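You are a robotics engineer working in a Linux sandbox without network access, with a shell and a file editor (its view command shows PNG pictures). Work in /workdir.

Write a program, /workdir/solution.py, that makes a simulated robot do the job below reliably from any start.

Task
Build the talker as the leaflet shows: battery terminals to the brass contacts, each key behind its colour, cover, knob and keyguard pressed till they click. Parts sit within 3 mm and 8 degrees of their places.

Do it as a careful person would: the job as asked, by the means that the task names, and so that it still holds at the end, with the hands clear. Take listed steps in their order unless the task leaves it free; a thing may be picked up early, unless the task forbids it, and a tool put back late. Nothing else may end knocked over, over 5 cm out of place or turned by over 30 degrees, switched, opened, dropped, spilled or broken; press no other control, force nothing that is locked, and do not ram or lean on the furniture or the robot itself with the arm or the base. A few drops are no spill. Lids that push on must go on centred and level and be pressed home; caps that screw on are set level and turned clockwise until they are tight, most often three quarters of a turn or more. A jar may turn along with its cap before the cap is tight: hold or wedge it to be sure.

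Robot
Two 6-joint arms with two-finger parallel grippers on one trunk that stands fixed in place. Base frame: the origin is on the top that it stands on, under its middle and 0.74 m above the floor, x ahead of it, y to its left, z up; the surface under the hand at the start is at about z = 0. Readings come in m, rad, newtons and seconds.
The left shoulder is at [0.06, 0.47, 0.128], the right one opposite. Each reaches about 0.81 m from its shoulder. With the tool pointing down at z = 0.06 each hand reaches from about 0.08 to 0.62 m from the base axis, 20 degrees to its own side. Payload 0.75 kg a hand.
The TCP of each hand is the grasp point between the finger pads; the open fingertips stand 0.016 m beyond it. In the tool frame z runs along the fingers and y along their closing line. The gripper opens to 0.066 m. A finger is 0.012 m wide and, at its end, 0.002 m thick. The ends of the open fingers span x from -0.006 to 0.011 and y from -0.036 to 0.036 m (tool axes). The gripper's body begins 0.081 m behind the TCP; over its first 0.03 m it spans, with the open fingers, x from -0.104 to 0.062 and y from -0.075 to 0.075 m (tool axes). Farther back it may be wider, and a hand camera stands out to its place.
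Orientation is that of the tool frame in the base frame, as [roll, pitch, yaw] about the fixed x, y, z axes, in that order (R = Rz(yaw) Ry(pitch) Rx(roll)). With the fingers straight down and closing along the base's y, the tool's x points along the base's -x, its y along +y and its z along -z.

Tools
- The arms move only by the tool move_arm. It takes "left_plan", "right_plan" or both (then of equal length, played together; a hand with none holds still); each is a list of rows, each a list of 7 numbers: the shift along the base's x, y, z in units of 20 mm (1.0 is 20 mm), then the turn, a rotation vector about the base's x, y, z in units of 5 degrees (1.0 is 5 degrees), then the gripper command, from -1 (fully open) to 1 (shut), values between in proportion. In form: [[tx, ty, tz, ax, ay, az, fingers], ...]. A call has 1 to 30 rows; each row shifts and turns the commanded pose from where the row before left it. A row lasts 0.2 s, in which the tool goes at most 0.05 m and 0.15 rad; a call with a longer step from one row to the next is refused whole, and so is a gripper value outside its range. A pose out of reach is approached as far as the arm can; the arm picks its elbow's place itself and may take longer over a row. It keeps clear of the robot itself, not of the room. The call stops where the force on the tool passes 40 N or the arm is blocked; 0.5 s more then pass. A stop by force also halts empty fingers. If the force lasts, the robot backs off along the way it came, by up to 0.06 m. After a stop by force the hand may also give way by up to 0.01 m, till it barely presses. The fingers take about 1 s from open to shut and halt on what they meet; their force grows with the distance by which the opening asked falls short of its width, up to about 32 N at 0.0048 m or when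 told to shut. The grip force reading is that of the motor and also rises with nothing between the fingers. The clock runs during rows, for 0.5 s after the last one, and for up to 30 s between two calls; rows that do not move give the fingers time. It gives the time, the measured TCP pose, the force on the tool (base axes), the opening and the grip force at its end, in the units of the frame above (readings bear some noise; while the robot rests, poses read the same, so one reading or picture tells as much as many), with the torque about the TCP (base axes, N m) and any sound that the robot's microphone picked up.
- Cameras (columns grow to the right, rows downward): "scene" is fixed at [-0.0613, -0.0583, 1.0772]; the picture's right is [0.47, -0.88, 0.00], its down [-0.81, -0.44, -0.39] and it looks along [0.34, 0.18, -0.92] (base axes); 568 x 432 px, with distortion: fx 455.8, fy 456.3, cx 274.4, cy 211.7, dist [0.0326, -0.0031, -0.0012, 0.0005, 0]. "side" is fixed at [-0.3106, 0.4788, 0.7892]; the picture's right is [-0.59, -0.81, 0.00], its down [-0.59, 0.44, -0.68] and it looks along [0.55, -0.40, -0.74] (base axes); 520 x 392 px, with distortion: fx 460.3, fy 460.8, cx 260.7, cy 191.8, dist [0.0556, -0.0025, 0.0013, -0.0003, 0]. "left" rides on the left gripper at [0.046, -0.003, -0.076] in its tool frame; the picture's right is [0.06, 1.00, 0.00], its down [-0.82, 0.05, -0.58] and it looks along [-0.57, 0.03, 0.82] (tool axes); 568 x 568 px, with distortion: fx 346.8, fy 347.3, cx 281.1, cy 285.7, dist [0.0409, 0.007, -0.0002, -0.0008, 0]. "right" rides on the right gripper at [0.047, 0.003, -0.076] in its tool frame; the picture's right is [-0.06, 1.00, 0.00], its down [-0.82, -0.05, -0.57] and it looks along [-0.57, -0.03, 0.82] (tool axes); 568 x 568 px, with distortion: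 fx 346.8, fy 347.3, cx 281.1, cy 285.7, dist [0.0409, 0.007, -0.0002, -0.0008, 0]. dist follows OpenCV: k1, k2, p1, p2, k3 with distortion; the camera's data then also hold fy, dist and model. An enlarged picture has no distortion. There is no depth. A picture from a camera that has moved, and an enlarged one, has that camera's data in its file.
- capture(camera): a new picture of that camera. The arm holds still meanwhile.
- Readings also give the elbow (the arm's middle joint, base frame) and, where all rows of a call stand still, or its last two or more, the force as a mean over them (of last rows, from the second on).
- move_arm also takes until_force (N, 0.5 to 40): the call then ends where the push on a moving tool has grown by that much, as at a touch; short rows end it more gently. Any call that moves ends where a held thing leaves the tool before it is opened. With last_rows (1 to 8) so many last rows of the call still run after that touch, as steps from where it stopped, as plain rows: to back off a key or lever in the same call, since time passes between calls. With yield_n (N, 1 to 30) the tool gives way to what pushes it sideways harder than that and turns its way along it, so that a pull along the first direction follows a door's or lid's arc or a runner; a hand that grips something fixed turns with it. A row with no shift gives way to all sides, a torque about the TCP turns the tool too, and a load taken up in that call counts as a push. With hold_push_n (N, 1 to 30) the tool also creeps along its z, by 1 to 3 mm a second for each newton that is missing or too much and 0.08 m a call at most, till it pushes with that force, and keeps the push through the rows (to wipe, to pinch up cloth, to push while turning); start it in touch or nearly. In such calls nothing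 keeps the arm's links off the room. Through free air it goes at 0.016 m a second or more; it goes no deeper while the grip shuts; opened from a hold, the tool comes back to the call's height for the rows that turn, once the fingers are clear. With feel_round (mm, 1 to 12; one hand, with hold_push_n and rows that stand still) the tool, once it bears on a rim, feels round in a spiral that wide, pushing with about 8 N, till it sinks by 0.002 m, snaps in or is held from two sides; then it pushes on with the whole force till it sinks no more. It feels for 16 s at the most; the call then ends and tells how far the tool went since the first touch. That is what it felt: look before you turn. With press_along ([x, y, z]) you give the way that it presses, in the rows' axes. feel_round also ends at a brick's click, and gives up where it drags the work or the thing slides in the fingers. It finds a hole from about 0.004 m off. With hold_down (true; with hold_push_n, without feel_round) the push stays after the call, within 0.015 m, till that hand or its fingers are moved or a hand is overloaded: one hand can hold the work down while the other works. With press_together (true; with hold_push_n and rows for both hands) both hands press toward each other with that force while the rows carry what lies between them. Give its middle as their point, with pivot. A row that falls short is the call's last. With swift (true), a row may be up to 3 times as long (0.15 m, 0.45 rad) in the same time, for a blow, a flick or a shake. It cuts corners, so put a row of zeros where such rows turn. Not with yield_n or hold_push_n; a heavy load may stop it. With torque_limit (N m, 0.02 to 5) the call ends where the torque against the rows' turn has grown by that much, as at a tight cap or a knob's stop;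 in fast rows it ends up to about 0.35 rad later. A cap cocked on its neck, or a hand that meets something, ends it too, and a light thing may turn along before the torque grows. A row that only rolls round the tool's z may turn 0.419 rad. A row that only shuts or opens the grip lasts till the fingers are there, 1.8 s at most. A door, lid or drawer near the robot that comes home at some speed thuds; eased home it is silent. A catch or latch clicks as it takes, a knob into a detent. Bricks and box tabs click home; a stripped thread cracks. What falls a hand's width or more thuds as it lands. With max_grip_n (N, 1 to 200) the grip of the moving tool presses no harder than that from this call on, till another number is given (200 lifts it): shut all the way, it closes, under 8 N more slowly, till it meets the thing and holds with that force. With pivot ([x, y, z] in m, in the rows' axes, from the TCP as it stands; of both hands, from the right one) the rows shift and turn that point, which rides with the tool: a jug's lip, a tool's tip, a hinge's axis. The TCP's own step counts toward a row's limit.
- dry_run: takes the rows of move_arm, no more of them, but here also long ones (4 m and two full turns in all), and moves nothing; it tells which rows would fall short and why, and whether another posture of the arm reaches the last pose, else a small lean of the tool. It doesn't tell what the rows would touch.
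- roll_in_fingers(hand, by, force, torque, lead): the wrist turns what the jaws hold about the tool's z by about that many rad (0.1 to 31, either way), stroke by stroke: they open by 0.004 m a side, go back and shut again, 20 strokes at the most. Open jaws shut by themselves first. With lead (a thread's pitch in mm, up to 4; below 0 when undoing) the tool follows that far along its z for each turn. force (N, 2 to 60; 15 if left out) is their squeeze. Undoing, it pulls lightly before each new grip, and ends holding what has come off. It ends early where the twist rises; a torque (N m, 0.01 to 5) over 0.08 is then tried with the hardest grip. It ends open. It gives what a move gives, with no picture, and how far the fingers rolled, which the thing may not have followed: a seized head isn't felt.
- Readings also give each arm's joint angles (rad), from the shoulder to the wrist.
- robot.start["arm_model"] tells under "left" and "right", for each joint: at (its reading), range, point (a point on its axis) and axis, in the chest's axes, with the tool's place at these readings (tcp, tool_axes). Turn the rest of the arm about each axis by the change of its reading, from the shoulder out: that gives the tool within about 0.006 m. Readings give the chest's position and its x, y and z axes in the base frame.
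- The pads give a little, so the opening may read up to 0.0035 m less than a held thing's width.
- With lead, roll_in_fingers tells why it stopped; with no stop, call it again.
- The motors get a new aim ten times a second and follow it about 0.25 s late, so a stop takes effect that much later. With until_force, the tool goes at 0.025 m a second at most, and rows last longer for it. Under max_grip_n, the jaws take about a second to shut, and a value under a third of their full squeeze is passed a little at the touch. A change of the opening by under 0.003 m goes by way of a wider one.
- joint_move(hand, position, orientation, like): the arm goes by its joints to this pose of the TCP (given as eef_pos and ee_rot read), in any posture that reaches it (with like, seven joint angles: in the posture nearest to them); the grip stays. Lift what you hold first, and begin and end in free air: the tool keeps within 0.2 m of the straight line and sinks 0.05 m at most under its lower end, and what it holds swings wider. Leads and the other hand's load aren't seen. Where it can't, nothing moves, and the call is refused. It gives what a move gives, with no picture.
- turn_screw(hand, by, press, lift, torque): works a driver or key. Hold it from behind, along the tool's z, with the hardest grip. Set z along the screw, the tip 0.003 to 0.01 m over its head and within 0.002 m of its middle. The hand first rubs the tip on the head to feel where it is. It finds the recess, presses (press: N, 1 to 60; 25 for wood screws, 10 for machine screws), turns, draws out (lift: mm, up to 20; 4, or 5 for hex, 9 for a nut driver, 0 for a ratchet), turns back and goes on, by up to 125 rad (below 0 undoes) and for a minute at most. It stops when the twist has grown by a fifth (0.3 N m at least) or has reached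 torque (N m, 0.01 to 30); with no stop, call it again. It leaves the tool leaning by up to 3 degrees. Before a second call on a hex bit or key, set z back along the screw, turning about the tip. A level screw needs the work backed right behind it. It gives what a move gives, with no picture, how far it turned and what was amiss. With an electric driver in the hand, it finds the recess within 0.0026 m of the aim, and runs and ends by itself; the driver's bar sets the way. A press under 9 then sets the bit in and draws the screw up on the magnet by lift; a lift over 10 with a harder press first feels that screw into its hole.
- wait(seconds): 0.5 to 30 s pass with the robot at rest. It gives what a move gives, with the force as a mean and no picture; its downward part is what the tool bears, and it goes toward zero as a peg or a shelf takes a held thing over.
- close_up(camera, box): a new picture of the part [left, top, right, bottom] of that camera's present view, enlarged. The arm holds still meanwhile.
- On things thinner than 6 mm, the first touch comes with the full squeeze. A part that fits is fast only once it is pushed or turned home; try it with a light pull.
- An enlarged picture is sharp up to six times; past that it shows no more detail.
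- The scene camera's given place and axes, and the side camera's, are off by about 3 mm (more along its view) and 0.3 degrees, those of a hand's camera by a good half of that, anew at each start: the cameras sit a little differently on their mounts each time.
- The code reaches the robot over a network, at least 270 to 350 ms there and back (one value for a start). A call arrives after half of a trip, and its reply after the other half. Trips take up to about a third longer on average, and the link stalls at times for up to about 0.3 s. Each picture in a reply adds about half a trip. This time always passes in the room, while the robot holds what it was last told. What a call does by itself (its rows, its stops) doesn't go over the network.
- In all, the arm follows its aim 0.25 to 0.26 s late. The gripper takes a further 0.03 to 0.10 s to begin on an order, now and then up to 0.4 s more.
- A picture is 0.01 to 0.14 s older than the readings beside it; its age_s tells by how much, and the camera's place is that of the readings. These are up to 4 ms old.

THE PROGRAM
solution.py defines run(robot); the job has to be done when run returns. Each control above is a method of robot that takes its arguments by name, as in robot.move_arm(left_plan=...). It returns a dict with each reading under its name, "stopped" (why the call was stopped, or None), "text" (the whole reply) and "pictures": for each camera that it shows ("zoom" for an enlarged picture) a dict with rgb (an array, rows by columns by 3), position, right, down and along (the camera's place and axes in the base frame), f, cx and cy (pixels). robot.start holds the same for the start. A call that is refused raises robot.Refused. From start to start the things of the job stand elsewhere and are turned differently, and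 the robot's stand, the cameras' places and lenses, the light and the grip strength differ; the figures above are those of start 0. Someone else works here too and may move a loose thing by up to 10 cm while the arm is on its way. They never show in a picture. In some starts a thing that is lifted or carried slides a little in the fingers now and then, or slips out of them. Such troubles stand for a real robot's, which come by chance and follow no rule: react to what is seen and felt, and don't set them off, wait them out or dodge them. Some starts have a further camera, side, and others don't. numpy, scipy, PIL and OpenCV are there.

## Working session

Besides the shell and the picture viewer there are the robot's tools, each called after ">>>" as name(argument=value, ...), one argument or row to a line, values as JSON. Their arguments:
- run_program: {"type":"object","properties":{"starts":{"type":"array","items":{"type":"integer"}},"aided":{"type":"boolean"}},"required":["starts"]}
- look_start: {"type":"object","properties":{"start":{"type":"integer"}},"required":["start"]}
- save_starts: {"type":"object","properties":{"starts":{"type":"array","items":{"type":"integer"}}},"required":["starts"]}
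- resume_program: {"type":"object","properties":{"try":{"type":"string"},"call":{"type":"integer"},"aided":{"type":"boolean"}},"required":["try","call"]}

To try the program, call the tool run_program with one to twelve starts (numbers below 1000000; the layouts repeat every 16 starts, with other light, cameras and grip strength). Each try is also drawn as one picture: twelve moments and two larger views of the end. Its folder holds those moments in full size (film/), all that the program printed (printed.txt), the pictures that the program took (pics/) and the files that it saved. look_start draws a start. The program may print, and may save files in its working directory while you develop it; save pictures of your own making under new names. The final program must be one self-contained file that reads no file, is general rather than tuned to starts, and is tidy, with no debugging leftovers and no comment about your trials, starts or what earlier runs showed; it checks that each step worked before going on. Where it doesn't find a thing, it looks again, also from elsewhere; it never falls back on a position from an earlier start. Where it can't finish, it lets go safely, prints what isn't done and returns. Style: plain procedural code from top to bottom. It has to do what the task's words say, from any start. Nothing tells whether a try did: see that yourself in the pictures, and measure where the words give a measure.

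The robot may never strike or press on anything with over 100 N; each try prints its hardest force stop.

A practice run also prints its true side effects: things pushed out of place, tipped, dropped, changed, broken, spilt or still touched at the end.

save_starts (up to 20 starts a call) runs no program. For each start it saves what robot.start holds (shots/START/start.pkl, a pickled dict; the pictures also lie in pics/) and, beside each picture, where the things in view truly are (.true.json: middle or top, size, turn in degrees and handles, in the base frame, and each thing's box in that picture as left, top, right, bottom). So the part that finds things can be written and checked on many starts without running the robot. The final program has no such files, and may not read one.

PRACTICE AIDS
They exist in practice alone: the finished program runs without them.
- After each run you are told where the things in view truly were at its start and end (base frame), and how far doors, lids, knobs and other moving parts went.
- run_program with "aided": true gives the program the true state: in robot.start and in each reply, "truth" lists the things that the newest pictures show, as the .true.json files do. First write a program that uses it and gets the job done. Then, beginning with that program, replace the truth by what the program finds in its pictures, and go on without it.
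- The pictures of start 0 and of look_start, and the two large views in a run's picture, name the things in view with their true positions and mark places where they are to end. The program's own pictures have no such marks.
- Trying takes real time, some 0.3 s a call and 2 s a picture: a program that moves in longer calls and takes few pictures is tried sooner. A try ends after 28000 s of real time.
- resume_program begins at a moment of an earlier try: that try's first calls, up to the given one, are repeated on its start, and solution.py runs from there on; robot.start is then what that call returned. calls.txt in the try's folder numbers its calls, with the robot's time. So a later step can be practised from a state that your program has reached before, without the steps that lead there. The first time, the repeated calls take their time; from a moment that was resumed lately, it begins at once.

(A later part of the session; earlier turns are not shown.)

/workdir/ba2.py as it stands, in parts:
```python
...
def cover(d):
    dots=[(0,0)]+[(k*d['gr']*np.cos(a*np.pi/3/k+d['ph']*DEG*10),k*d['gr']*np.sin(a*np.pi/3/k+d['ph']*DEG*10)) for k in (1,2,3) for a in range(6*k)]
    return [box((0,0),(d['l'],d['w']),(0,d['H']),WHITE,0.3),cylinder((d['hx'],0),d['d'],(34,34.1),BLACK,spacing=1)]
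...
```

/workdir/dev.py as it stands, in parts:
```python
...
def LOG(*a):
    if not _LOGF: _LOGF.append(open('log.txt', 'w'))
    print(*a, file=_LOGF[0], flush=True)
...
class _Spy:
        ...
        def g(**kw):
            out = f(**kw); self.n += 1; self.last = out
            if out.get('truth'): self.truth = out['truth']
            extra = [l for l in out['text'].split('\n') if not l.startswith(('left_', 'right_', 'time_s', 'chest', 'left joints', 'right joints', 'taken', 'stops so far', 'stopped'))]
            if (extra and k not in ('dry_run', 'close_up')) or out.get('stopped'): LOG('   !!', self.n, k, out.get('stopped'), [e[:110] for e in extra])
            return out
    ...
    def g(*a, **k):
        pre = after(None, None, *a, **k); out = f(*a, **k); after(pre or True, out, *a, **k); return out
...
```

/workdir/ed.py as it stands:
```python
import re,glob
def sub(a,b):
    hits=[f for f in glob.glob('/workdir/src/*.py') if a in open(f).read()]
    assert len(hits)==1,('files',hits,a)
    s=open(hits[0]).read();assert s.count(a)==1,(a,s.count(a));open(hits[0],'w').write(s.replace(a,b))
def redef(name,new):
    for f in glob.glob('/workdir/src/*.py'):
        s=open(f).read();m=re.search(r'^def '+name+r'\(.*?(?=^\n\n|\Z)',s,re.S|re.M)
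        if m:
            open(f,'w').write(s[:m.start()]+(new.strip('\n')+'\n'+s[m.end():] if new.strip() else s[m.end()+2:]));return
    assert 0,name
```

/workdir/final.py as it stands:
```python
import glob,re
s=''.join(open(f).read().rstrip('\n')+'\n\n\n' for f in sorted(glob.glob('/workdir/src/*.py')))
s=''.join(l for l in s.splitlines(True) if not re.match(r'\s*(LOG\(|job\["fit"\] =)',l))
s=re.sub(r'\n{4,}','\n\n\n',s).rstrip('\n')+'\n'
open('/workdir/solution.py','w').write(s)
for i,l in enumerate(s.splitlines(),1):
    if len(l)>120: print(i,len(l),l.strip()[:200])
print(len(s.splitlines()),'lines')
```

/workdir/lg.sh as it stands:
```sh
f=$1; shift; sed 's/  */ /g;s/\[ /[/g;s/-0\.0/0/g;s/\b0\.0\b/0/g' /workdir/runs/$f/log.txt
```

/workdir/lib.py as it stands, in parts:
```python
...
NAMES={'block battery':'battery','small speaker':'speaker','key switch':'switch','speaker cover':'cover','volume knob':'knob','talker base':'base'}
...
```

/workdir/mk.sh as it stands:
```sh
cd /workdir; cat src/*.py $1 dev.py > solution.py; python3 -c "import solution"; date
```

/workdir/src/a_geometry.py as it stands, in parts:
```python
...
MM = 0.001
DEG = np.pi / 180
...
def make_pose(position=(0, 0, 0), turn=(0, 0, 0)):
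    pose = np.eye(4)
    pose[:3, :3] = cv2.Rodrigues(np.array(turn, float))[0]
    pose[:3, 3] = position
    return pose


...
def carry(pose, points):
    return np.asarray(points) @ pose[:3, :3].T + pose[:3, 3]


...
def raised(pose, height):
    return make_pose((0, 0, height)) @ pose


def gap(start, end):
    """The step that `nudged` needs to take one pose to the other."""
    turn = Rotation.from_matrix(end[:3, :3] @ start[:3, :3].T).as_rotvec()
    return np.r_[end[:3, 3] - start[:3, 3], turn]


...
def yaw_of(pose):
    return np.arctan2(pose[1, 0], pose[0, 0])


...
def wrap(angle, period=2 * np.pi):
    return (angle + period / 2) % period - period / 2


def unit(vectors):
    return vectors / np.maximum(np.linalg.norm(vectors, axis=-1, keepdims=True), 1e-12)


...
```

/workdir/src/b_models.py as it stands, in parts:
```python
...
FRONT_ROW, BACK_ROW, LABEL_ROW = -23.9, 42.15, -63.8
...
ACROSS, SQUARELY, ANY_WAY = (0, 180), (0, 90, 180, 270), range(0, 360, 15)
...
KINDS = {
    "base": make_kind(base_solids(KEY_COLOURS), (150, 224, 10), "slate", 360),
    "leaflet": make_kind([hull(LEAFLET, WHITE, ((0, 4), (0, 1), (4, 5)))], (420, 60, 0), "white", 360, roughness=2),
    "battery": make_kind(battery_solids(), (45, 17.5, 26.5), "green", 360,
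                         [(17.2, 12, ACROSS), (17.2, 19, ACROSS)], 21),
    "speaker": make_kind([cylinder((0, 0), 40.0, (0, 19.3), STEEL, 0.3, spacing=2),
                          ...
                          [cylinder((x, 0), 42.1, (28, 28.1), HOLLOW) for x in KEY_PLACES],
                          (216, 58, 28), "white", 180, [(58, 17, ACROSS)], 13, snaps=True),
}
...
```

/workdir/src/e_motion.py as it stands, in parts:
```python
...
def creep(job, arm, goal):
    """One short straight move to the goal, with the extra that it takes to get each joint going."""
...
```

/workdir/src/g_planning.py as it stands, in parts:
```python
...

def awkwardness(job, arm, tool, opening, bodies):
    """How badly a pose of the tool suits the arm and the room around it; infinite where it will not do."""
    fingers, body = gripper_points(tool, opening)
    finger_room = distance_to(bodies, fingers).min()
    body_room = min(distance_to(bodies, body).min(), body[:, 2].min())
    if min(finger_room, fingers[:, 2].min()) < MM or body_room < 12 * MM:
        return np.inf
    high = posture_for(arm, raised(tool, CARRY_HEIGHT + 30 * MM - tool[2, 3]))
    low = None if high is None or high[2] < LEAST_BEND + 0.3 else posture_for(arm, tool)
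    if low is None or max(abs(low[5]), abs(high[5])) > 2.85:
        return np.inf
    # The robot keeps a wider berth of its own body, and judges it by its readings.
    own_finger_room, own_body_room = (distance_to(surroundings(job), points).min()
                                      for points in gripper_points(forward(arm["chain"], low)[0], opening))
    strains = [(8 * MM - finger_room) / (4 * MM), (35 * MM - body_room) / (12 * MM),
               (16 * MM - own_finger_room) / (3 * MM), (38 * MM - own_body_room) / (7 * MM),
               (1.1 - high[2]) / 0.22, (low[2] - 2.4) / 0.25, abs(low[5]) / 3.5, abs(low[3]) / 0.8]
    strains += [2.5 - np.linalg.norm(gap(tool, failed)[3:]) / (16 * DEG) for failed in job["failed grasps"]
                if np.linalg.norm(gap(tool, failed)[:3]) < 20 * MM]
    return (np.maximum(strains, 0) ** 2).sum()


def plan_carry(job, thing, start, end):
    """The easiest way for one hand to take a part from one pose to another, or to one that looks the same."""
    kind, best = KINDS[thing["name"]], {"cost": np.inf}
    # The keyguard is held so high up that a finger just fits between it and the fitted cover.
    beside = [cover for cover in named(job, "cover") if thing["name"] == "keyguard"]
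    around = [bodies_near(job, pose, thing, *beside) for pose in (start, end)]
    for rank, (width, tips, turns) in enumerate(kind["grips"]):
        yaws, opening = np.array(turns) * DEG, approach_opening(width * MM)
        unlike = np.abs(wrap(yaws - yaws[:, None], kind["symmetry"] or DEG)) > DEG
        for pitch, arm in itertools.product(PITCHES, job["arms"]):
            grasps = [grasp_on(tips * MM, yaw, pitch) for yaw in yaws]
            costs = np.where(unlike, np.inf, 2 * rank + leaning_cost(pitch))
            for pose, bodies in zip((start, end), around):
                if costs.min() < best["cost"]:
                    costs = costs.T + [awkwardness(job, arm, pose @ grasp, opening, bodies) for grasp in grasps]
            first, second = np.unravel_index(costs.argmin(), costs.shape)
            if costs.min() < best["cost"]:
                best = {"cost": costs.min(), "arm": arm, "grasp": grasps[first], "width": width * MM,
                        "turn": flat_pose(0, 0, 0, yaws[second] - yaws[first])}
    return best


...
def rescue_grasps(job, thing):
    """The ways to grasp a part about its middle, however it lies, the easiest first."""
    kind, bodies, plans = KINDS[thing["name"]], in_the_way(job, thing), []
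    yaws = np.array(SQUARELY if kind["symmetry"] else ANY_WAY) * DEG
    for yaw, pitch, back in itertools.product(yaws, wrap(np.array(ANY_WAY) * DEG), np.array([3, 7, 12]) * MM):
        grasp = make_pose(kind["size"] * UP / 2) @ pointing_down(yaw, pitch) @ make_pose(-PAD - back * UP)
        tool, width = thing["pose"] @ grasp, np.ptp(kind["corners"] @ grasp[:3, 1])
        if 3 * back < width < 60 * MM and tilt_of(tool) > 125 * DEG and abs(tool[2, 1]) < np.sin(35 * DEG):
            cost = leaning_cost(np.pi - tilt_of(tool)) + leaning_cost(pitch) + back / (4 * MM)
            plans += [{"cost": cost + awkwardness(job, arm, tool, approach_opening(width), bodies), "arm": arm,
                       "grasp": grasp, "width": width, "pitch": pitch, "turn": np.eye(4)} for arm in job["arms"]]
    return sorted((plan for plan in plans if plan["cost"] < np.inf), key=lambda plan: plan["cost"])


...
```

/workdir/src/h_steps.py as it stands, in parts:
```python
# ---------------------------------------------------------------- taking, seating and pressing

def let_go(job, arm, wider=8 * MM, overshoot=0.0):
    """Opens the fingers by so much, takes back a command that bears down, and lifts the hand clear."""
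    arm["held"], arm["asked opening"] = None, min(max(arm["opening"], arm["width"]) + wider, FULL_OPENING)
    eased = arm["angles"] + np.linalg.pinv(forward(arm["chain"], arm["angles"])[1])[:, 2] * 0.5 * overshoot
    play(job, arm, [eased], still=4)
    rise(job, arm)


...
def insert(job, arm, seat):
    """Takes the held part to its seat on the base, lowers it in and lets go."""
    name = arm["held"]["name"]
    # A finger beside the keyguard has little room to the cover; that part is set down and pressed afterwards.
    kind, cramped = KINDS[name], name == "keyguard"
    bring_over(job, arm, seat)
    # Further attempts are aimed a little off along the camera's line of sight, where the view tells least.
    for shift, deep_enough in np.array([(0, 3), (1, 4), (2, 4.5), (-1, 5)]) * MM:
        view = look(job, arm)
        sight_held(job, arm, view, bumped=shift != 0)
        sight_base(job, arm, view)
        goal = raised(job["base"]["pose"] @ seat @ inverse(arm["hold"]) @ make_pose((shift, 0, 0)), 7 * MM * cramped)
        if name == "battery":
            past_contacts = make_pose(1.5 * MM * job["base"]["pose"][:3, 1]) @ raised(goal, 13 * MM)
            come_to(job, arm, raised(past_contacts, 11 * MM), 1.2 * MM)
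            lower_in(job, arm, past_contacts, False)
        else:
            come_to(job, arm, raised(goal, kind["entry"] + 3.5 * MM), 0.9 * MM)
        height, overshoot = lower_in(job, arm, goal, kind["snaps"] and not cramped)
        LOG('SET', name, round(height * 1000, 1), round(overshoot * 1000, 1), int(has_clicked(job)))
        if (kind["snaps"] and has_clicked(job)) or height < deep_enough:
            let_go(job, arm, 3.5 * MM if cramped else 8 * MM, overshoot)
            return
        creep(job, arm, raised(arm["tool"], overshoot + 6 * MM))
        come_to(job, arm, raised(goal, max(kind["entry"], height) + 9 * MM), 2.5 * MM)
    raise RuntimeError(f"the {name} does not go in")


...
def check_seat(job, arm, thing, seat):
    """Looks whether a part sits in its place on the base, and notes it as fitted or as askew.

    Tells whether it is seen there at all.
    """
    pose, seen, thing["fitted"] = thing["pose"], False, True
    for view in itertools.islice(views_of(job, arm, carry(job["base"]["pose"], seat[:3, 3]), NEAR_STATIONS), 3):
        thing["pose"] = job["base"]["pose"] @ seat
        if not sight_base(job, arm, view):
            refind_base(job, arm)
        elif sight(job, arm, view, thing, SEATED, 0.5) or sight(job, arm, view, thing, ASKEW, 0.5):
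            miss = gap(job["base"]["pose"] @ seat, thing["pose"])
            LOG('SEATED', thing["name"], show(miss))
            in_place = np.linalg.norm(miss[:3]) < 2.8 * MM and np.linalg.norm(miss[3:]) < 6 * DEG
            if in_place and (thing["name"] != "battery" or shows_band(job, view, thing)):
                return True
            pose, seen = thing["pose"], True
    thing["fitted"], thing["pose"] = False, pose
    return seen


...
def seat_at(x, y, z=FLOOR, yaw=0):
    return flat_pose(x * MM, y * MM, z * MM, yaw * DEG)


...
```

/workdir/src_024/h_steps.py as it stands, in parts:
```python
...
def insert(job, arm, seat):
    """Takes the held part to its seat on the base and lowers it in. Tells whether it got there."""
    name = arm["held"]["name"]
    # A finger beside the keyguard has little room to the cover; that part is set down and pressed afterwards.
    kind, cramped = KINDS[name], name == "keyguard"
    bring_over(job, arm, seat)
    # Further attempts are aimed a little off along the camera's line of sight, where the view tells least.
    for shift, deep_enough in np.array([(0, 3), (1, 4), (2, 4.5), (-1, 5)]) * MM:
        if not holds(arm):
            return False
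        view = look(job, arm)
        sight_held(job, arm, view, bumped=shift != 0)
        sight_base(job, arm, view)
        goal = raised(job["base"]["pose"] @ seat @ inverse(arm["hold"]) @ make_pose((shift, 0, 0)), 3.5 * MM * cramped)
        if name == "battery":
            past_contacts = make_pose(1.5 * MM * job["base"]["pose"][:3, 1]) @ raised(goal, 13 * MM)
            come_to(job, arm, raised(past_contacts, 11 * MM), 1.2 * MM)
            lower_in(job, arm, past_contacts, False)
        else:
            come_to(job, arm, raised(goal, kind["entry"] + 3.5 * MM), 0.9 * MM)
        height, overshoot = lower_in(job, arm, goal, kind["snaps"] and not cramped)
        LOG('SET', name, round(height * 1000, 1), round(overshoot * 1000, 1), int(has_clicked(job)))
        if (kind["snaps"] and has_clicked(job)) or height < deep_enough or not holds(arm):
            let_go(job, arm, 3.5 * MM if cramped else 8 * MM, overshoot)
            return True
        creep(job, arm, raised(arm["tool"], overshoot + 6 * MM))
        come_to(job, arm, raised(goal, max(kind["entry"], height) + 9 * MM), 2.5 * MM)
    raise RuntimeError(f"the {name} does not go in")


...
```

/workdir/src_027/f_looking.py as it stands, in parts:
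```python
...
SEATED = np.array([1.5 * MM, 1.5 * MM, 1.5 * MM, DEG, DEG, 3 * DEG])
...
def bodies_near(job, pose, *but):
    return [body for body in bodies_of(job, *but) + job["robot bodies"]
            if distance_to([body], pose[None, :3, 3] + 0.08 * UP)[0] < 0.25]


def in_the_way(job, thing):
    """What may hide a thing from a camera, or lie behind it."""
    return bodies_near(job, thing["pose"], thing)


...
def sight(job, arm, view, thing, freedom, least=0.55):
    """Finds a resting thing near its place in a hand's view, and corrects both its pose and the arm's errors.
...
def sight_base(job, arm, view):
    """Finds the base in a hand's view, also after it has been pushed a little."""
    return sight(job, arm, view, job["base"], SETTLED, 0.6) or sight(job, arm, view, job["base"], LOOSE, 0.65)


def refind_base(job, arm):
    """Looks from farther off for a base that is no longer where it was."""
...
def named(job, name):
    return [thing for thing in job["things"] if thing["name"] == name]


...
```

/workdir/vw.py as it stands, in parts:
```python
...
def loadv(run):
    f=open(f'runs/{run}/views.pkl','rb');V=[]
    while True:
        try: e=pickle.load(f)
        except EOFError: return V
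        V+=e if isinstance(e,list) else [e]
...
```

View /workdir/pics/m.png

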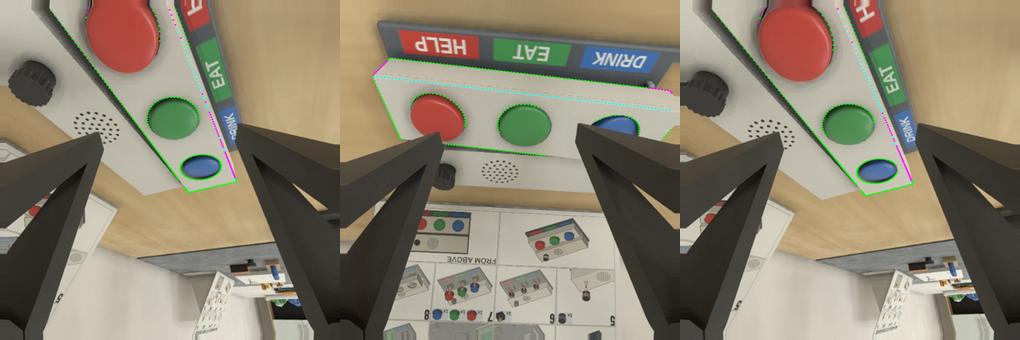

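```bash
cd /workdir && python3 - <<'EOF'
from vw import *
for d in sorted(glob.glob('runs/0[12]*')):
    r=d[5:]
    if not os.path.exists(d+'/views.pkl') or r<'015': continue
    try: V=[e for e in loadv(r) if e.get('truth')]
    except Exception: continue
    H=[e for e in V if e['name']=='keyguard' and e['mode']=='held']
    if not H: continue
    e=[x for x in V if x['id']==H[-1]['id']][-1]
    P=dict(e['others']);P[e['name']]=e['thing']
    T={t['name']:t for t in e['truth']}
    if 'keyguard' not in T or 'speaker cover' not in T: continue
    mine=carry(P['keyguard'],[0,0,.014])-carry(P['base'],np.array([BACK_ROW,0,27])*MM);true=np.array(T['keyguard']['centre'])-T['speaker cover']['centre']
    print(r,'true-mine',(true-mine)*1000,'yaw',round(wrap(yaw_of(P['keyguard'])-yaw_of(P['base'])+np.pi/2,np.pi)/DEG,1))
EOF
bash lg.sh 027_start3036 | sed -n '/^PLAN keyguard/,$p' | grep -B12 "^SET keyguard" | cut -c1-120
```

```text
016_start0 true-mine [-0.68  0.12 -0.04] yaw -0.1
016_start13 true-mine [-0.79 -0.5   0.42] yaw -0.0
016_start14 true-mine [-0.39 -1.17 -0.13] yaw -0.2
016_start2 true-mine [-0.47 -0.44  0.38] yaw 0.2
016_start5 true-mine [ 0.54 -1.03  0.17] yaw -0.2
018_start11 true-mine [-0.68 -0.03  0.4 ] yaw 0.0
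018_start13 true-mine [ 0.43 -0.79  0.86] yaw -0.3
018_start3 true-mine [-0.38 -1.17  0.38] yaw -0.2
018_start4 true-mine [-0.53 -1.62 -0.24] yaw -0.2
018_start6 true-mine [-0.21 -0.25  0.39] yaw -0.0
018_start7 true-mine [-0.11 -0.98  0.09] yaw -0.4
019_start10 true-mine [ 0.08  0.12 -0.79] yaw -0.1
019_start12 true-mine [ 0.28 -2.26  0.29] yaw 0.0
019_start15 true-mine [ 0.42 -0.46 -0.8 ] yaw -0.0
019_start17 true-mine [-0.47  0.08  0.64] yaw 0.1
019_start18 true-mine [-0.42 -1.25  1.12] yaw 0.2
019_start8 true-mine [-0.84 -0.48 -0.07] yaw 0.2
019_start9 true-mine [-0.68 -1.5   3.74] yaw -0.0
025_start0 true-mine [-0.12 -0.22 -0.2 ] yaw 0.2
025_start2 true-mine [-0.02 -0.04 -0.23] yaw -0.1
026_start11 true-mine [ 0.31 -1.99  0.17] yaw 0.2
026_start14 true-mine [-0.28 -0.29  0.23] yaw 0.3
026_start7 true-mine [ 0.36  0.1  -0.48] yaw 0.3
026_start9 true-mine [-2.15  0.46  0.23] yaw -16.6
 held 316 keyguard True m 0.85 n -1 [0 0 0 0 0 0] open 57.6
 sight 316 base True m 1.00 n 87 tool [0.5 0.5 -0.3 0 -0.1 0] thing [0 0 0 0] rest [0 -0.1 0.1 0 0 0]
 creep 317 dz -0.1 z 105.0 miss [0.3 -1.7 5.0 0.5 0.2 0.1] F [8.7 16.7 1.0]
 creep 318 dz 5.0 z 111.0 miss [0.4 -0.1 -1.0 -0.2 0.1 0.2] F [4.5 11.0 -2.1]
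 creep 319 dz -38.7 z 79.4 miss [0.4 2.1 -7.0 -0.6 0.3 0.2] F [0.1 2.0 4.1]
 creep 320 dz -11.2 z 67.0 miss [-0.1 0.4 1.2 0 0 -0.4] F [-6.5 -11.8 -1.6]
 held 321 keyguard True m 0.82 n -1 [0 0 0 0 0 0] open 57.6
 sight 321 base True m 1.00 n 35 tool [0.1 0 0 0 0 0] thing [0 0 0 0] rest [0 0 0 0 0 0]
 creep 322 dz -1.0 z 65.2 miss [-0.3 -0.2 0.6 0 -0.1 -0.4] F [-7.4 -12.7 -2.0]
 creep 323 dz -9.0 z 58.1 miss [-0.2 -0.9 -1.9 0 0.4 0.1] F [2.2 0.8 5.7]
 creep 324 dz -9.0 z 54.1 miss [0.1 -1.3 -5.0 -0.3 0.2 0.1] F [-1.1 -1.6 9.8]
 creep 325 dz -4.0 z 52.4 miss [0.3 -2.0 -2.3 -0.7 0.2 0.1] F [4.4 7.3 15.3]
SET keyguard 1.8 6.2 0
--
 held 383 keyguard True m 0.78 n -1 [0 0 0 0 0 0] open 57.6
 sight 383 base True m 0.99 n 93 tool [1.1 0.2 0.1 0 -0.1 -0.1] thing [0 0 0 0] rest [-0.1 0 -0.1 0 0 0]
 creep 384 dz -6.0 z 107.9 miss [-0.6 -1.1 4.3 0.4 -0.3 -0.1] F [9.0 17.5 0.2]
 creep 385 dz -36.2 z 76.0 miss [1.4 1.5 -4.3 -0.3 0.2 -0.1] F [1.5 3.0 3.6]
 creep 386 dz -8.8 z 68.8 miss [0.3 0.5 -1.5 -0.1 0 0] F [-6.1 -9.8 0.6]
 held 387 keyguard True m 0.74 n -1 [0 0 0 0 0 0] open 57.6
 sight 387 base True m 1.00 n 27 tool [0.1 0 0 0 0 0] thing [0 0 0 0] rest [0 0 0.1 0 0 0]
 creep 388 dz -1.3 z 67.4 miss [-0.2 0.2 0.3 -0.1 0 0] F [-4.2 -8.8 0.7]
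 creep 389 dz -9.0 z 58.8 miss [0.1 -1.1 -0.4 0.2 0.1 0] F [1.9 3.6 4.2]
 creep 390 dz -9.0 z 53.4 miss [0.8 -1.7 -3.6 -0.4 0.2 -0.1] F [1.8 4.0 11.2]
 creep 391 dz -4.0 z 52.5 miss [0.3 -1.7 -3.1 -0.6 0.1 0.1] F [-2.6 -1.7 10.9]
 creep 392 dz -4.0 z 52.4 miss [0.2 -1.7 -3.9 -0.6 0.1 0.1] F [-1.2 -0.6 12.3]
SET keyguard 2.1 7.6 0
```

```bash
cd /workdir && cat > t24.py <<'EOF'
from vw import *
R={}
for d in sorted(glob.glob('runs/0[123]*')):
    r=d[5:]
    if not os.path.exists(d+'/views.pkl') or r<sys.argv[1]: continue
    try: V=[e for e in loadv(r) if e.get('truth')]
    except Exception: continue
    for i in sorted({e['id'] for e in V if e['mode']=='held'}):
        E=[x for x in V if x['id']==i];e=E[-1];name=E[0]['name']
        if e['name']!='base' or not e['ok']: continue
        held=min([p for n,p in e['others'] if n==name],key=lambda p:np.linalg.norm(p[:3,3]-e['tool'][:3,3]));base=e['thing']
        if held[2,3]>0.075: continue
        T={t['name']:t for t in e['truth']};c=KINDS[name]['corners'];mid=carry(held,(c.min(0)+c.max(0))/2)
        tt=[t for t in e['truth'] if NAMES.get(t['name'],t['name'])==name]
        if not tt: continue
        t=min(tt,key=lambda t:np.linalg.norm(mid-t['centre']))
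        if 'talker base' in T: ref=np.array(T['talker base']['centre'])-carry(base,[0,0,.0275])
        elif 'speaker cover' in T and name not in('cover','battery','speaker'): ref=np.array(T['speaker cover']['centre'])-carry(base,np.array([BACK_ROW,0,27])*MM)
        else: continue
        err=(t['centre']-mid-ref)*1000;ax=unit(e['tool'][:2,0]);ay=unit(e['tool'][:2,1])
        if np.abs(err).max()<6: R.setdefault(name.split()[-1],[]).append([err[:2]@ax,err[:2]@ay,err[2],err[0],err[1]])
for k,v in R.items(): print(k,len(v),np.mean(v,0),np.std(v,0))
EOF
python3 t24.py 018
```

```text
battery 28 [ 0.04 -0.24 -0.37 -0.42 -0.15] [1.07 0.53 0.98 0.4  1.06]
speaker 27 [ 0.17 -0.07 -0.8  -0.16  0.04] [0.56 0.41 0.78 0.4  0.57]
cover 23 [ 0.3  -0.3  -0.55 -0.28  0.34] [0.44 0.32 0.5  0.33 0.41]
knob 54 [ 0.13  0.18  1.22 -0.26  0.34] [1.04 0.92 1.56 0.85 1.03]
switch 73 [ 0.07 -0.31 -0.26 -0.22 -0.09] [0.78 0.47 0.82 0.59 0.73]
key 84 [ 0.52  0.12  0.4  -0.61 -0.33] [0.75 0.52 0.76 0.56 0.56]
keyguard 22 [ 0.56  0.3  -0.14 -0.3  -0.56] [0.56 0.37 0.99 0.37 0.56]
```

```bash
cd /workdir && cat > e1.py <<'EOF'
from ed import *
sub('[(58, 17, ACROSS)], 13','[(58, 19, ACROSS)], 15')
sub('7 * MM * cramped)','5 * MM * cramped)')
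sub('''# ---------------------------------------------------------------- taking, seating and pressing
''','''# ---------------------------------------------------------------- taking, seating and pressing

# For each attempt to lower a part in: how far it is aimed off toward the camera, which tells least along
# its line of sight, and how near to its depth it has to come. The keyguard may hang on a key's rim.
ATTEMPTS = np.array([(0, 3), (1, 4), (2, 4.5), (-1, 5)]) * MM
KEYGUARD_ATTEMPTS = np.array([(-0.5, 2), (-2, 2), (1, 2), (-1, 2), (2, 2.5)]) * MM

''')
sub('''    # Further attempts are aimed a little off along the camera's line of sight, where the view tells least.
    for shift, deep_enough in np.array([(0, 3), (1, 4), (2, 4.5), (-1, 5)]) * MM:
''','''    for attempt, (shift, deep_enough) in enumerate(KEYGUARD_ATTEMPTS if cramped else ATTEMPTS):
''')
sub('bumped=shift != 0','bumped=attempt > 0')
sub('''        if not sight_base(job, arm, view):
            refind_base(job, arm)
        elif sight(job, arm, view, thing, SEATED''','''        if not sight_base(job, arm, view):
            if not seen:
                refind_base(job, arm)
        elif sight(job, arm, view, thing, SEATED''')
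sub('''    # The keyguard is held so high up that a finger just fits between it and the fitted cover.
    beside = [cover for cover in named(job, "cover") if thing["name"] == "keyguard"]
    around = [bodies_near(job, pose, thing, *beside) for pose in (start, end)]
''','''    around = [obstacles(job, thing, pose) for pose in (start, end)]
''')
sub('''def awkwardness(''','''def obstacles(job, thing, pose):
    """What a hand must clear to hold a part at a pose. A finger just fits between the keyguard and the cover."""
    beside = named(job, "cover") if thing["name"] == "keyguard" and 5 * MM < pose[2, 3] < 30 * MM else []
    return bodies_near(job, pose, thing, *beside)


def awkwardness(''')
sub('KINDS[thing["name"]], in_the_way(job, thing), []','KINDS[thing["name"]], obstacles(job, thing, thing["pose"]), []')
EOF
python3 e1.py; python3 final.py
cat > exp22.py <<'EOF'


# ---- dev only: seats the keyguard again and again, and once lets go of it too early
_insert0, _COUNT = insert, [0]
def insert(job, arm, seat):
    if arm['held']['name'] != 'keyguard': return _insert0(job, arm, seat)
    _COUNT[0] += 1
    if _COUNT[0] > 4: return _insert0(job, arm, seat)
    keep, globals()['let_go'] = let_go, lambda *a, **k: None
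    try:
        if _COUNT[0] == 3:
            LOG('BIASED'); arm['hold'] = make_pose((0.0, 0, 0)) @ arm['hold']; KEYGUARD_ATTEMPTS[0, 0] = 3.5 * MM
        if _COUNT[0] == 4:
            LOG('BIASED'); KEYGUARD_ATTEMPTS[0] = -3.5 * MM, 30 * MM
        _insert0(job, arm, seat)
    finally: globals()['let_go'] = keep; KEYGUARD_ATTEMPTS[0] = -0.5 * MM, 2 * MM
    if _COUNT[0] == 4: return let_go(job, arm, 3.5 * MM)
    for _ in range(3): creep(job, arm, raised(arm['tool'], 7 * MM))
    job['failed grasps'] = []
    raise RuntimeError('again')
EOF
bash mk.sh exp22.py
```

```text
1854 lines
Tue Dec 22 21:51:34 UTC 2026
```

>>> run_program(
  starts=[3036,3069,3003,3014],
  aided=true,
)

```text
start 3036: the program ran to its end; ended at 1018 s after 447 calls; force stops 0; side effects: none; picture: runs/028_start3036/film.png
truly, at the start (base frame, m): block battery middle [0.287, 0.251, 0.013], turned -10.0 degrees; small speaker middle [0.138, 0.257, 0.01], turned -44.0 degrees; key switch middle [0.194, -0.022, 0.013], turned -166.0 degrees; blue key middle [0.152, -0.191, 0.013], turned -106.0 degrees; key switch middle [0.165, 0.124, 0.013], turned -100.0 degrees; green key middle [0.212, -0.459, 0.013], turned -109.0 degrees; key switch middle [0.274, 0.452, 0.013], turned 125.0 degrees; red key middle [0.247, -0.164, 0.013], turned -177.0 degrees; speaker cover middle [0.42, 0.311, 0.017], turned -93.0 degrees; volume knob middle [0.237, 0.295, 0.01], turned 4.0 degrees; keyguard middle [0.338, -0.242, 0.014], turned -92.0 degrees
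truly, at the end (base frame, m): block battery middle [0.358, 0.078, 0.023], turned -90.0 degrees; small speaker middle [0.359, 0.002, 0.02], turned -134.0 degrees; key switch middle [0.293, -0.048, 0.023], turned -180.0 degrees; blue key middle [0.293, 0.088, 0.041], turned -120.0 degrees; key switch middle [0.293, 0.02, 0.023], turned -90.0 degrees; green key middle [0.293, 0.02, 0.041], turned 101.0 degrees; key switch middle [0.293, 0.088, 0.023], turned 0.0 degrees; red key middle [0.293, -0.048, 0.041], turned 168.0 degrees; speaker cover middle [0.359, 0.02, 0.027], turned -90.0 degrees; volume knob middle [0.359, -0.054, 0.054], turned -176.0 degrees; keyguard middle [0.293, 0.019, 0.024], turned -90.0 degrees
Trying again, as again.
Trying again, as again.
Trying again, as again.
The talker is built.

start 3069: the program ran to its end; ended at 1159 s after 501 calls; force stops 0; side effects: none; picture: runs/028_start3069/film.png
truly, at the start (base frame, m): block battery middle [0.294, 0.121, 0.013], turned -139.0 degrees; small speaker middle [0.221, 0.432, 0.01], turned -75.0 degrees; key switch middle [0.422, 0.102, 0.013], turned -113.0 degrees; blue key middle [0.138, -0.317, 0.013], turned -178.0 degrees; key switch middle [0.406, 0.051, 0.013], turned -168.0 degrees; green key middle [0.222, -0.309, 0.013], turned -95.0 degrees; key switch middle [0.039, 0.292, 0.013], turned 167.0 degrees; red key middle [0.136, -0.155, 0.013], turned -83.0 degrees; speaker cover middle [0.408, 0.288, 0.017], turned 31.0 degrees; volume knob middle [0.072, 0.23, 0.01], turned 162.0 degrees; keyguard middle [0.31, -0.303, 0.014], turned -93.0 degrees; talker base middle [0.267, -0.03, 0.028], turned -90.0 degrees; leaflet middle [0.554, -0.042, 0.133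], turned -90.0 degrees
truly, at the end (base frame, m): block battery middle [0.309, 0.027, 0.023], turned -90.0 degrees; small speaker middle [0.309, -0.049, 0.02], turned 85.0 degrees; key switch middle [0.243, -0.031, 0.023], turned 90.0 degrees; blue key middle [0.243, 0.037, 0.041], turned -47.0 degrees; key switch middle [0.243, -0.099, 0.023], turned -180.0 degrees; green key middle [0.243, -0.031, 0.041], turned -93.0 degrees; key switch middle [0.243, 0.037, 0.023], turned -180.0 degrees; red key middle [0.243, -0.098, 0.041], turned -112.0 degrees; speaker cover middle [0.309, -0.031, 0.027], turned -90.0 degrees; volume knob middle [0.309, -0.105, 0.054], turned 12.0 degrees; keyguard middle [0.243, -0.031, 0.024], turned -90.0 degrees; jar peg middle [0.215, 0.855, 0.033], turned -90.0 degrees
Trying again, as again.
Trying again, as the keyguard has slipped out of the fingers.
Trying again, as again.
Trying again, as again.
The talker is built.

start 3003: the program ran to its end; ended at 1154 s after 518 calls; force stops 0; side effects: none; picture: runs/028_start3003/film.png
truly, at the start (base frame, m): block battery middle [0.065, 0.081, 0.013], turned -55.0 degrees; small speaker middle [0.219, 0.192, 0.01], turned -120.0 degrees; key switch middle [0.113, 0.203, 0.013], turned 142.0 degrees; blue key middle [0.13, -0.25, 0.013], turned -95.0 degrees; key switch middle [0.333, -0.066, 0.013], turned 85.0 degrees; green key middle [0.122, -0.319, 0.013], turned -11.0 degrees; key switch middle [0.227, 0.287, 0.013], turned -87.0 degrees; red key middle [0.076, -0.177, 0.013], turned -122.0 degrees; speaker cover middle [0.319, 0.296, 0.017], turned -99.0 degrees; volume knob middle [0.164, 0.305, 0.01], turned 145.0 degrees; keyguard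 middle [0.301, -0.253, 0.014], turned 108.0 degrees; leaflet middle [0.499, 0.022, 0.133], turned -87.0 degrees; talker base middle [0.217, 0.02, 0.028], turned -90.0 degrees
truly, at the end (base frame, m): block battery middle [0.258, 0.079, 0.023], turned -90.0 degrees; small speaker middle [0.258, 0.003, 0.02], turned -135.0 degrees; key switch middle [0.192, 0.02, 0.023], turned -180.0 degrees; blue key middle [0.192, 0.088, 0.041], turned 64.0 degrees; key switch middle [0.192, -0.047, 0.023], turned 90.0 degrees; green key middle [0.192, 0.021, 0.041], turned -87.0 degrees; key switch middle [0.192, 0.088, 0.023], turned -90.0 degrees; red key middle [0.192, -0.047, 0.041], turned -168.0 degrees; speaker cover middle [0.258, 0.021, 0.027], turned -90.0 degrees; volume knob middle [0.259, -0.053, 0.054], turned -20.0 degrees; keyguard middle [0.192, 0.02, 0.024], turned 90.0 degrees
Trying again, as again.
Trying again, as again.
Trying again, as again.
The talker is built.

start 3014: the program ran to its end; ended at 1163 s after 515 calls; force stops 0; side effects: none; picture: runs/028_start3014/film.png
truly, at the start (base frame, m): block battery middle [0.215, 0.15, 0.013], turned -87.0 degrees; small speaker middle [0.217, 0.451, 0.01], turned -35.0 degrees; key switch middle [0.459, 0.195, 0.013], turned 180.0 degrees; blue key middle [0.172, -0.229, 0.013], turned -65.0 degrees; key switch middle [0.459, 0.109, 0.013], turned -170.0 degrees; green key middle [0.207, -0.397, 0.013], turned 80.0 degrees; key switch middle [0.278, 0.202, 0.013], turned 69.0 degrees; red key middle [0.153, -0.089, 0.013], turned -125.0 degrees; speaker cover middle [0.378, 0.27, 0.017], turned -86.0 degrees; volume knob middle [0.338, 0.443, 0.01], turned -55.0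 degrees; keyguard middle [0.392, -0.265, 0.014], turned -83.0 degrees; talker base middle [0.317, 0.02, 0.028], turned -90.0 degrees; leaflet middle [0.606, 0.043, 0.133], turned -91.0 degrees
truly, at the end (base frame, m): block battery middle [0.355, 0.071, 0.023], turned -88.0 degrees; small speaker middle [0.358, -0.005, 0.02], turned 60.0 degrees; key switch middle [0.292, 0.01, 0.023], turned -178.0 degrees; blue key middle [0.29, 0.078, 0.041], turned -141.0 degrees; key switch middle [0.294, -0.058, 0.023], turned -178.0 degrees; green key middle [0.292, 0.01, 0.041], turned -97.0 degrees; key switch middle [0.29, 0.078, 0.023], turned 2.0 degrees; red key middle [0.294, -0.057, 0.041], turned -148.0 degrees; speaker cover middle [0.357, 0.012, 0.027], turned -88.0 degrees; volume knob middle [0.36, -0.062, 0.054], turned 52.0 degrees; keyguard middle [0.292, 0.01, 0.024], turned -88.0 degrees
Trying again, as again.
Trying again, as again.
Trying again, as again.
The talker is built.
```

```bash
cd /workdir; python3 sm.py 028 | sed 's/TROUBLE again//;s/PLAN keyguard//'
```

```text
== 028_start3003
 0.11 right 0 58.0 | SET 2.7 7.5 0 | SET 6.8 3.6 0 | SET 0.9 1.0 0 | 
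 0.11 right 0 58.0 | SET 9.0 5.8 0 | SET 12.0 7.8 0 | SET 4.3 4.8 0 | SET -0.7 0.2 0 | 
 0.11 right 0 58.0 | BIASED | SET 9.4 13.3 0 | SET 11.4 8.3 0 | SET 4.9 8.8 0 | SET 13.5 4.3 0 | SET -3.0 1.0 0 | 
 0.11 right 0 58.0 | BIASED | SET 10.2 9.7 0 | OK[-0.1 0.3 1.3 -0.1 0.3 -0.1] | !! 514 snap | PRESS keyguard [-0.6 0.0] [1.5 2.0 10.9] [True, True, True] | END 1379 304 MB 72
  plain:  bat spe cov kno swi swi swi blu gre red | END 1379 304 MB 72
== 028_start3014
labels ['blue', 'green', 'red'] ['battery'] | BAND 720 0.94 0.0
 0.58 right 10 58.0 | SET 2.8 5.9 0 | SET -1.1 0.0 0 | 
 0.58 right 10 58.0 | SET -1.6 0.0 0 | 
 0.57 right 10 58.0 | BIASED | SET 11.4 8.6 0 | SET 9.7 8.4 0 | SET -1.1 4.1 0 | 
 0.57 right 10 58.0 | BIASED | SET 13.4 8.6 0 | OK[0.8 -3.6 0.3 0.5 0.1 0.1] | OK[-1.7 -4.7 -0.5 -0.1 -0.1 0] | OK[0.5 -8.7 0.7 0.4 -0.1 0.1]
 0.87 left 0 58.10 True RESCUE | REFIND 493 keyguard [293.3 4.6 11.2] | sight 502 base False m 0.49 n 118  | FALLEN ['0.94 0', '0.94 0'] | FOUND 502 [([294.4, 12.3])] | sight 504 base False m 0.52 n 51  | OK[0.0 -0.2 1.0 0.6 -1.2 0.1] | !! 511 snap | PRESS keyguard [0.6 2.5] [2.2 -3.2 12.0] [True, True, True] | END 1355 311 MB 97
  plain: bat spe cov kno swi swi swi blu gre red | END 1355 311 MB 97
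== 028_start3036
PLAN cover 0.71 left 10 58.0 | sight 89 cover False m 0.11 n 18  | REFIND 89 cover [424.2 309.2 0.0] | FOUND 92 [([371.2, 320.0])]
 0.54 right 10 58.0 | SET -0.6 0.5 0 | 
 0.54 right 10 58.0 | SET -2.6 0.0 0 | 
 0.54 right 10 58.0 | BIASED | SET 13.4 12.5 0 | SET 0.2 0.8 0 | 
 0.54 right 10 58.0 | BIASED | SET -0.7 0.0 0 | OK[0.0 -0.1 0.8 -0.1 -0.1 -0.1] | !! 443 snap | PRESS keyguard [0.2 0.0] [1.3 -3.3 8.5] [True, True, True] | END 1110 311 MB 71
  plain:  bat spe cov kno swi swi swi blu gre red | END 1110 311 MB 71
== 028_start3069
labels ['blue', 'green', 'red'] ['red key', 'battery'] | BAND 683 0.94 0.02
PLAN speaker 3.26 left 20 40.0 | sight 85 speaker False m 0.05 n 5  | REFIND 85 speaker [222.4 424.4 0.0] | FOUND 88 [([229.3, 369.2])]
 0.09 right 0 58.0 | SET -2.4 0.0 0 | 
 0.09 right 0 58.0 | !! 378 move_arm stopped in row 9 (right hand): the held thing left the tool; the commanded pose is now the measured one  | TROUBLE the keyguard has slipped out of the fingers | REFIND 378 keyguard [307.8 -310.4 64.9] | FALLEN ['1.69 0', '1.69 0'] | FOUND 385 [([306.1, -311.3])]
 0.4 right 0 58.0 | SET 0.1 0.0 0 | 
 0.09 right 0 58.0 | BIASED | SET 11.9 11.4 0 | SET 8.9 5.8 0 | SET -0.5 0.0 0 | 
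 0.09 right 0 58.0 | BIASED | SET 12.4 4.9 0 | OK[0.2 0.1 1.4 -0.2 0.1 -0.2] | !! 498 snap | PRESS keyguard [-1.1 0.5] [1.2 1.2 10.2] [True, True, True] | END 1347 307 MB 98
  plain: bat spe cov kno swi swi swi blu gre red | END 1347 307 MB 98
```

```bash
cd /workdir && cat > t25.py <<'EOF'
from vw import *
import re
for r in sys.argv[1:]:
    V={e['id']:e for e in loadv(r)};on=False;print(r)
    for l in open(f'runs/{r}/log.txt'):
        if l.startswith('PLAN'): on='keyguard' in l
        if not on: continue
        m=re.match(r'\s+held (\d+) .* n (-?\d+)',l)
        if m:
            e=V[int(m[1])];P=dict(e['others']);P[e['name']]=e['thing'];T={t['name']:t for t in e['truth']};cr=[]
            if 'speaker cover' not in T: continue
            rel=gap(P['base']@seat_at(FRONT_ROW,0,yaw=round((yaw_of(P['keyguard'])-yaw_of(P['base']))/DEG/90)*90),P['keyguard'])
            mine=carry(P['keyguard'],[0,0,.014])-carry(P['base'],np.array([BACK_ROW,0,27])*MM);true=np.array(T['keyguard']['centre'])-T['speaker cover']['centre']
            head=f"{m[1]} err {((true-mine)*1000).round(1)}"
        m=re.match(r'\s+creep \d+ dz (\S+) z (\S+) miss \[(.*?)\]',l)
        if m: g=np.array(m[3].split(),float);cr.append(f'{-g[0]:.1f},{-g[1]:.1f}') if 'cr' in dir() else 0
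        if l.startswith('SET'): print(' ',head,'off',' '.join(cr[:4]),'=>',l.split()[2])
EOF
python3 t25.py 028_start3003 028_start3014 028_start3036 028_start3069| sed 's/  */ /g;s/-0\.0/0/g'
```

```text
028_start3003
 294 err [ 0.2 -1.3 0.5] off -0.6,-1.6 -0.7,-1.9 0.2,-0.1 0.8,0.3 => 2.7
 307 err [-0.3 -1. 3.3] off 0.6,-0.7 0.1,-0.6 -0.4,-0.6 -0.2,0.0 => 6.8
 317 err [ 0.4 -0.2 1.7] off -0.4,-0.5 0.0,-1.4 -0.1,-1.5 -0.2,-0.7 => 0.9
 350 err [0.1 0.1 0.5] off 0.2,-1.0 -0.2,-0.5 0.9,0.5 0.6,-0.9 => 9.0
 359 err [ 0.1 -0.4 0.2] off -0.3,-1.4 0.6,1.5 0.1,1.0 -0.6,-1.5 => 12.0
 371 err [ 0.2 -0.3 0.8] off -0.8,-1.5 -0.7,-1.8 0.6,1.7 0.4,1.3 => 4.3
 385 err [-0.1 -0.7 2.4] off 0.3,0.4 0.2,-0.3 -0.1,0.0 1.2,-0.9 => -0.7
 421 err [ 0.8 -0.1 0.6] off -0.5,-0.6 -0.4,-0.7 -0.5,1.1 -0.3,0.3 => 9.4
 432 err [ 0.4 -0.6 1. ] off 0.5,-1.9 0.1,-1.5 0.4,0.5 0.5,1.1 => 11.4
 440 err [ 0.6 -0.3 0.9] off -0.6,-2.1 0.2,-0.3 0.5,-0.8 -0.1,-0.1 => 4.9
 452 err [ 0.8 -0.2 -1.4] off 0,-1.9 -0.2,-0.7 0.1,1.2 0.5,0.1 => 13.5
 459 err [ 0.2 -0.7 -0.5] off -0.3,-1.2 1.0,0.3 0.5,-0.6 -0.6,-0.4 => -3.0
 497 err [ 0.2 -1.5 2.8] off 0.7,-1.6 0.4,0.1 0.0,0.5 0.2,0.7 => 10.2
028_start3014
 338 err [-0.5 0.2 0.4] off -0.7,-1.2 -0.5,-1.2 -0.7,-0.3 -0.5,0.7 => 2.8
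 350 err [ 0.4 -0. 3.8] off 0.1,-0.6 -0.3,-1.6 0.0,-1.0 0.3,-0.8 => -1.1
 382 err [ 0.7 -0.9 1.1] off -0.5,-0.8 -1.3,-1.9 -0.2,-0.1 -0.8,-0.4 => -1.6
 413 err [ 0.3 -1.9 1. ] off -1.7,0.7 -0.1,-0.7 -0.3,2.2 -0.2,1.1 => 11.4
 422 err [ 0.7 -1.5 0.8] off -3.3,-1.2 0.4,0.7 0.6,0.3 0.4,0.1 => 9.7
 433 err [ 0.8 -2.4 0.6] off -0.8,0.1 0.4,-1.4 0.3,-1.1 -0.3,0.3 => -1.1
 469 err [0.5 6. 1. ] off -0.1,0.4 0.1,1.4 0.2,1.2 0.1,1.0 => 13.4
028_start3036
 311 err [-0.5 0.4 0.4] off -1.8,0.0 -1.7,-0.8 0.3,0.6 0.1,-0.1 => -0.6
 349 err [-0.3 -0.2 0. ] off -0.8,0.1 -0.8,0.1 -0.3,0.2 => -2.6
 381 err [ 0.5 -0.7 -0.2] off -0.1,2.0 0.0,0.3 -0.3,1.9 -0.6,1.1 => 13.4
 392 err [-0. -0.3 -0.4] off -0.8,0.8 -0.5,-0.2 -0.3,-0.4 0.2,0.2 => 0.2
 424 err [-0.2 -0.3 0.7] off 0.1,0.9 0.6,0.5 -0.4,-1.3 0.1,-0.6 => -0.7
028_start3069
 356 err [ 0.4 -0.9 0.1] off 0.4,0.0 1.4,0.6 0.6,-0.9 0.6,0.1 => -2.4
 401 err [ 0.1 -0.4 -0.2] off 0.4,-0.7 1.1,0.8 0,-0.6 => 0.1
 432 err [ 0.2 -0.6 -0.4] off 1.2,2.4 0.2,-1.2 0.4,0.1 -0.5,1.1 => 11.9
 442 err [ 0.1 -0.7 -0.2] off 0.4,-1.9 0.6,-0.2 0.7,-1.5 1.0,-1.2 => 8.9
 450 err [ 0.1 -1.3 2.5] off -0.2,2.1 -0.5,-1.5 -0.3,-1.6 -0.1,-1.0 => -0.5
 482 err [ 0.8 -0.6 -0.4] off 0.2,0.5 0.7,0.3 0.7,0.3 => 12.4
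```

```bash
cd /workdir && bash lg.sh 028_start3014 | awk '/sight 4[3-9]. base|sight 5.. base/' | cut -c1-150; bash lg.sh 028_start3014 | awk '/creep 4(3[4-9]|4.) /' | cut -c1-90; cat runs/02[047]_*/log.txt | awk '/sight.* base /{print $4, int($6*20)/20}' | sort | uniq -c | awk '{printf "%s %s:%s; ", $2,$3,$1}'
```

```text
 sight 433 base True m 0.77 n 48 tool [0 0 0.1 0 0 0] thing [0 0 0 0] rest [0 0 0 0 0 0]
 sight 464 base True m 0.75 n 73 tool [0.6 0 -0.1 -0.2 -0.1 -0.6] thing [0 0 0 0] rest [-0.1 0 0.1 0.1 0 0.1]
 sight 469 base True m 0.81 n 52 tool [0.4 -0.1 -0.1 0 0 -0.2] thing [0 0 0 0] rest [-0.1 -0.1 0.2 0.1 0 0]
 sight 478 base True m 0.71 n 84 tool [0.2 2.2 0.9 0.7 0.1 -0.2] thing [0 0 0 0] rest [0.4 0 -0.6 0 -0.1 0]
 sight 480 base True m 0.75 n 96 tool [1.7 -0.6 -0.8 -0.1 -0.4 0] thing [0 0 0 0] rest [-0.2 -0.2 0.5 0 0.1 0]
 sight 483 base True m 0.65 n 216 tool [-1.5 0 1.1 -0.1 0.2 0.1] thing [0 0 0 0] rest [0.4 0.1 -0.5 0 0 0]
 sight 497 base True m 0.65 n 144 tool [1.1 1.4 -1.1 1.1 -0.4 -1.0] thing [0 0 0 0] rest [-0.5 0.1 0.8 -0.2 0.1 0.1]
 sight 499 base True m 0.62 n 319 tool [2.6 2.1 1.0 0.9 -0.5 0.2] thing [0 0 0 0] rest [-0.6 -0.5 0.2 0 -0.1 0]
 sight 502 base False m 0.49 n 118 tool [0 0 0 0 0 0] thing [0 0 0 0] rest [4.6 -1.5 5.1 -0.7 -0.1 0.4]
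 sight 504 base False m 0.52 n 51 tool [0 0 0 0 0 0] thing [0 0 0 0] rest [3.3 -2.8 2.4 -0.5 -0.1 0.5]
 sight 504 base True m 0.69 n 61 tool [0 0.4 1.2 -0.3 0.1 0] thing [3.4 -7.3 0 0.7] rest [0.1 -0.2 -0.3 0.1 0 0]
 sight 506 base True m 0.99 n 159 tool [1.4 -1.5 0.6 -0.2 0.2 0.3] thing [0 0 0 0] rest [0 0.1 -0.3 0.1 -0.1 0]
 creep 434 dz -4.1 z 71.7 miss [0.8 -0.1 -1.4 -0.1 0.1 -0.1] F [8.0 16.5 -1.7]
 creep 435 dz -9.0 z 66.8 miss [-0.4 1.4 -4.2 -0.2 0.3 -0.1] F [1.7 4.5 3.0]
 creep 436 dz -4.0 z 64.4 miss [-0.3 1.1 -1.6 -0.2 0.2 -0.1] F [-2.8 -6.5 0.8]
 creep 437 dz -4.0 z 62.8 miss [0.3 -0.3 -2.3 -0.3 0.1 -0.1] F [-4.2 -7.1 1.9]
 creep 438 dz -4.0 z 61.4 miss [0.9 -2.1 -2.6 -0.4 -0.2 0.1] F [-6.2 -10.0 3.3]
 creep 439 dz -4.0 z 57.2 miss [0.4 -2.2 0.2 -0.4 0.2 0.2] F [-5.2 -6.2 2.7]
 creep 440 dz -4.0 z 55.5 miss [0.6 -3.1 -2.3 -0.8 0.1 0.1] F [4.5 11.4 9.5]
 creep 441 dz -4.0 z 49.7 miss [1.5 0.7 1.8 0 -0.1 -0.3] F [0.9 5.4 3.0]
 creep 442 dz 7.0 z 51.6 miss [0.9 2.6 5.1 1.0 -0.4 -0.2] F [1.9 7.2 -3.5]
 creep 443 dz 7.0 z 54.0 miss [0.3 1.5 4.6 0.4 -0.3 -0.1] F [-0.3 1.5 -6.4]
 creep 444 dz 7.0 z 58.1 miss [-1.4 2.2 2.9 0.5 -0.2 0.2] F [0.7 0.7 -6.7]
 creep 445 dz 69.8 z 126.6 miss [-3.3 -3.3 1.3 0.2 0.2 0] F [0.4 2.0 -6.2]
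 creep 447 dz -80.4 z 58.8 miss [3.7 3.8 -0.8 -0.4 0.4 0.1] F [2.4 0.5 3.6]
 creep 448 dz -11.2 z 46.5 miss [1.8 -0.4 1.1 0.2 0 0.1] F [-8.8 -4.9 0.6]
 creep 449 dz -9.0 z 39.2 miss [-1.5 -0.2 -1.7 0.1 0.1 -0.6] F [0.2 0.7 5.5]
False 0:6; False 0.05:1; False 0.1:4; False 0.15:1; False 0.35:1; False 0.5:1; False 0.55:1; False 0.6:1; True 0.7:7; True 0.75:14; True 0.8:41; True 0.85:116; True 0.9:299; True 0.95:342; True 1:57; 
```

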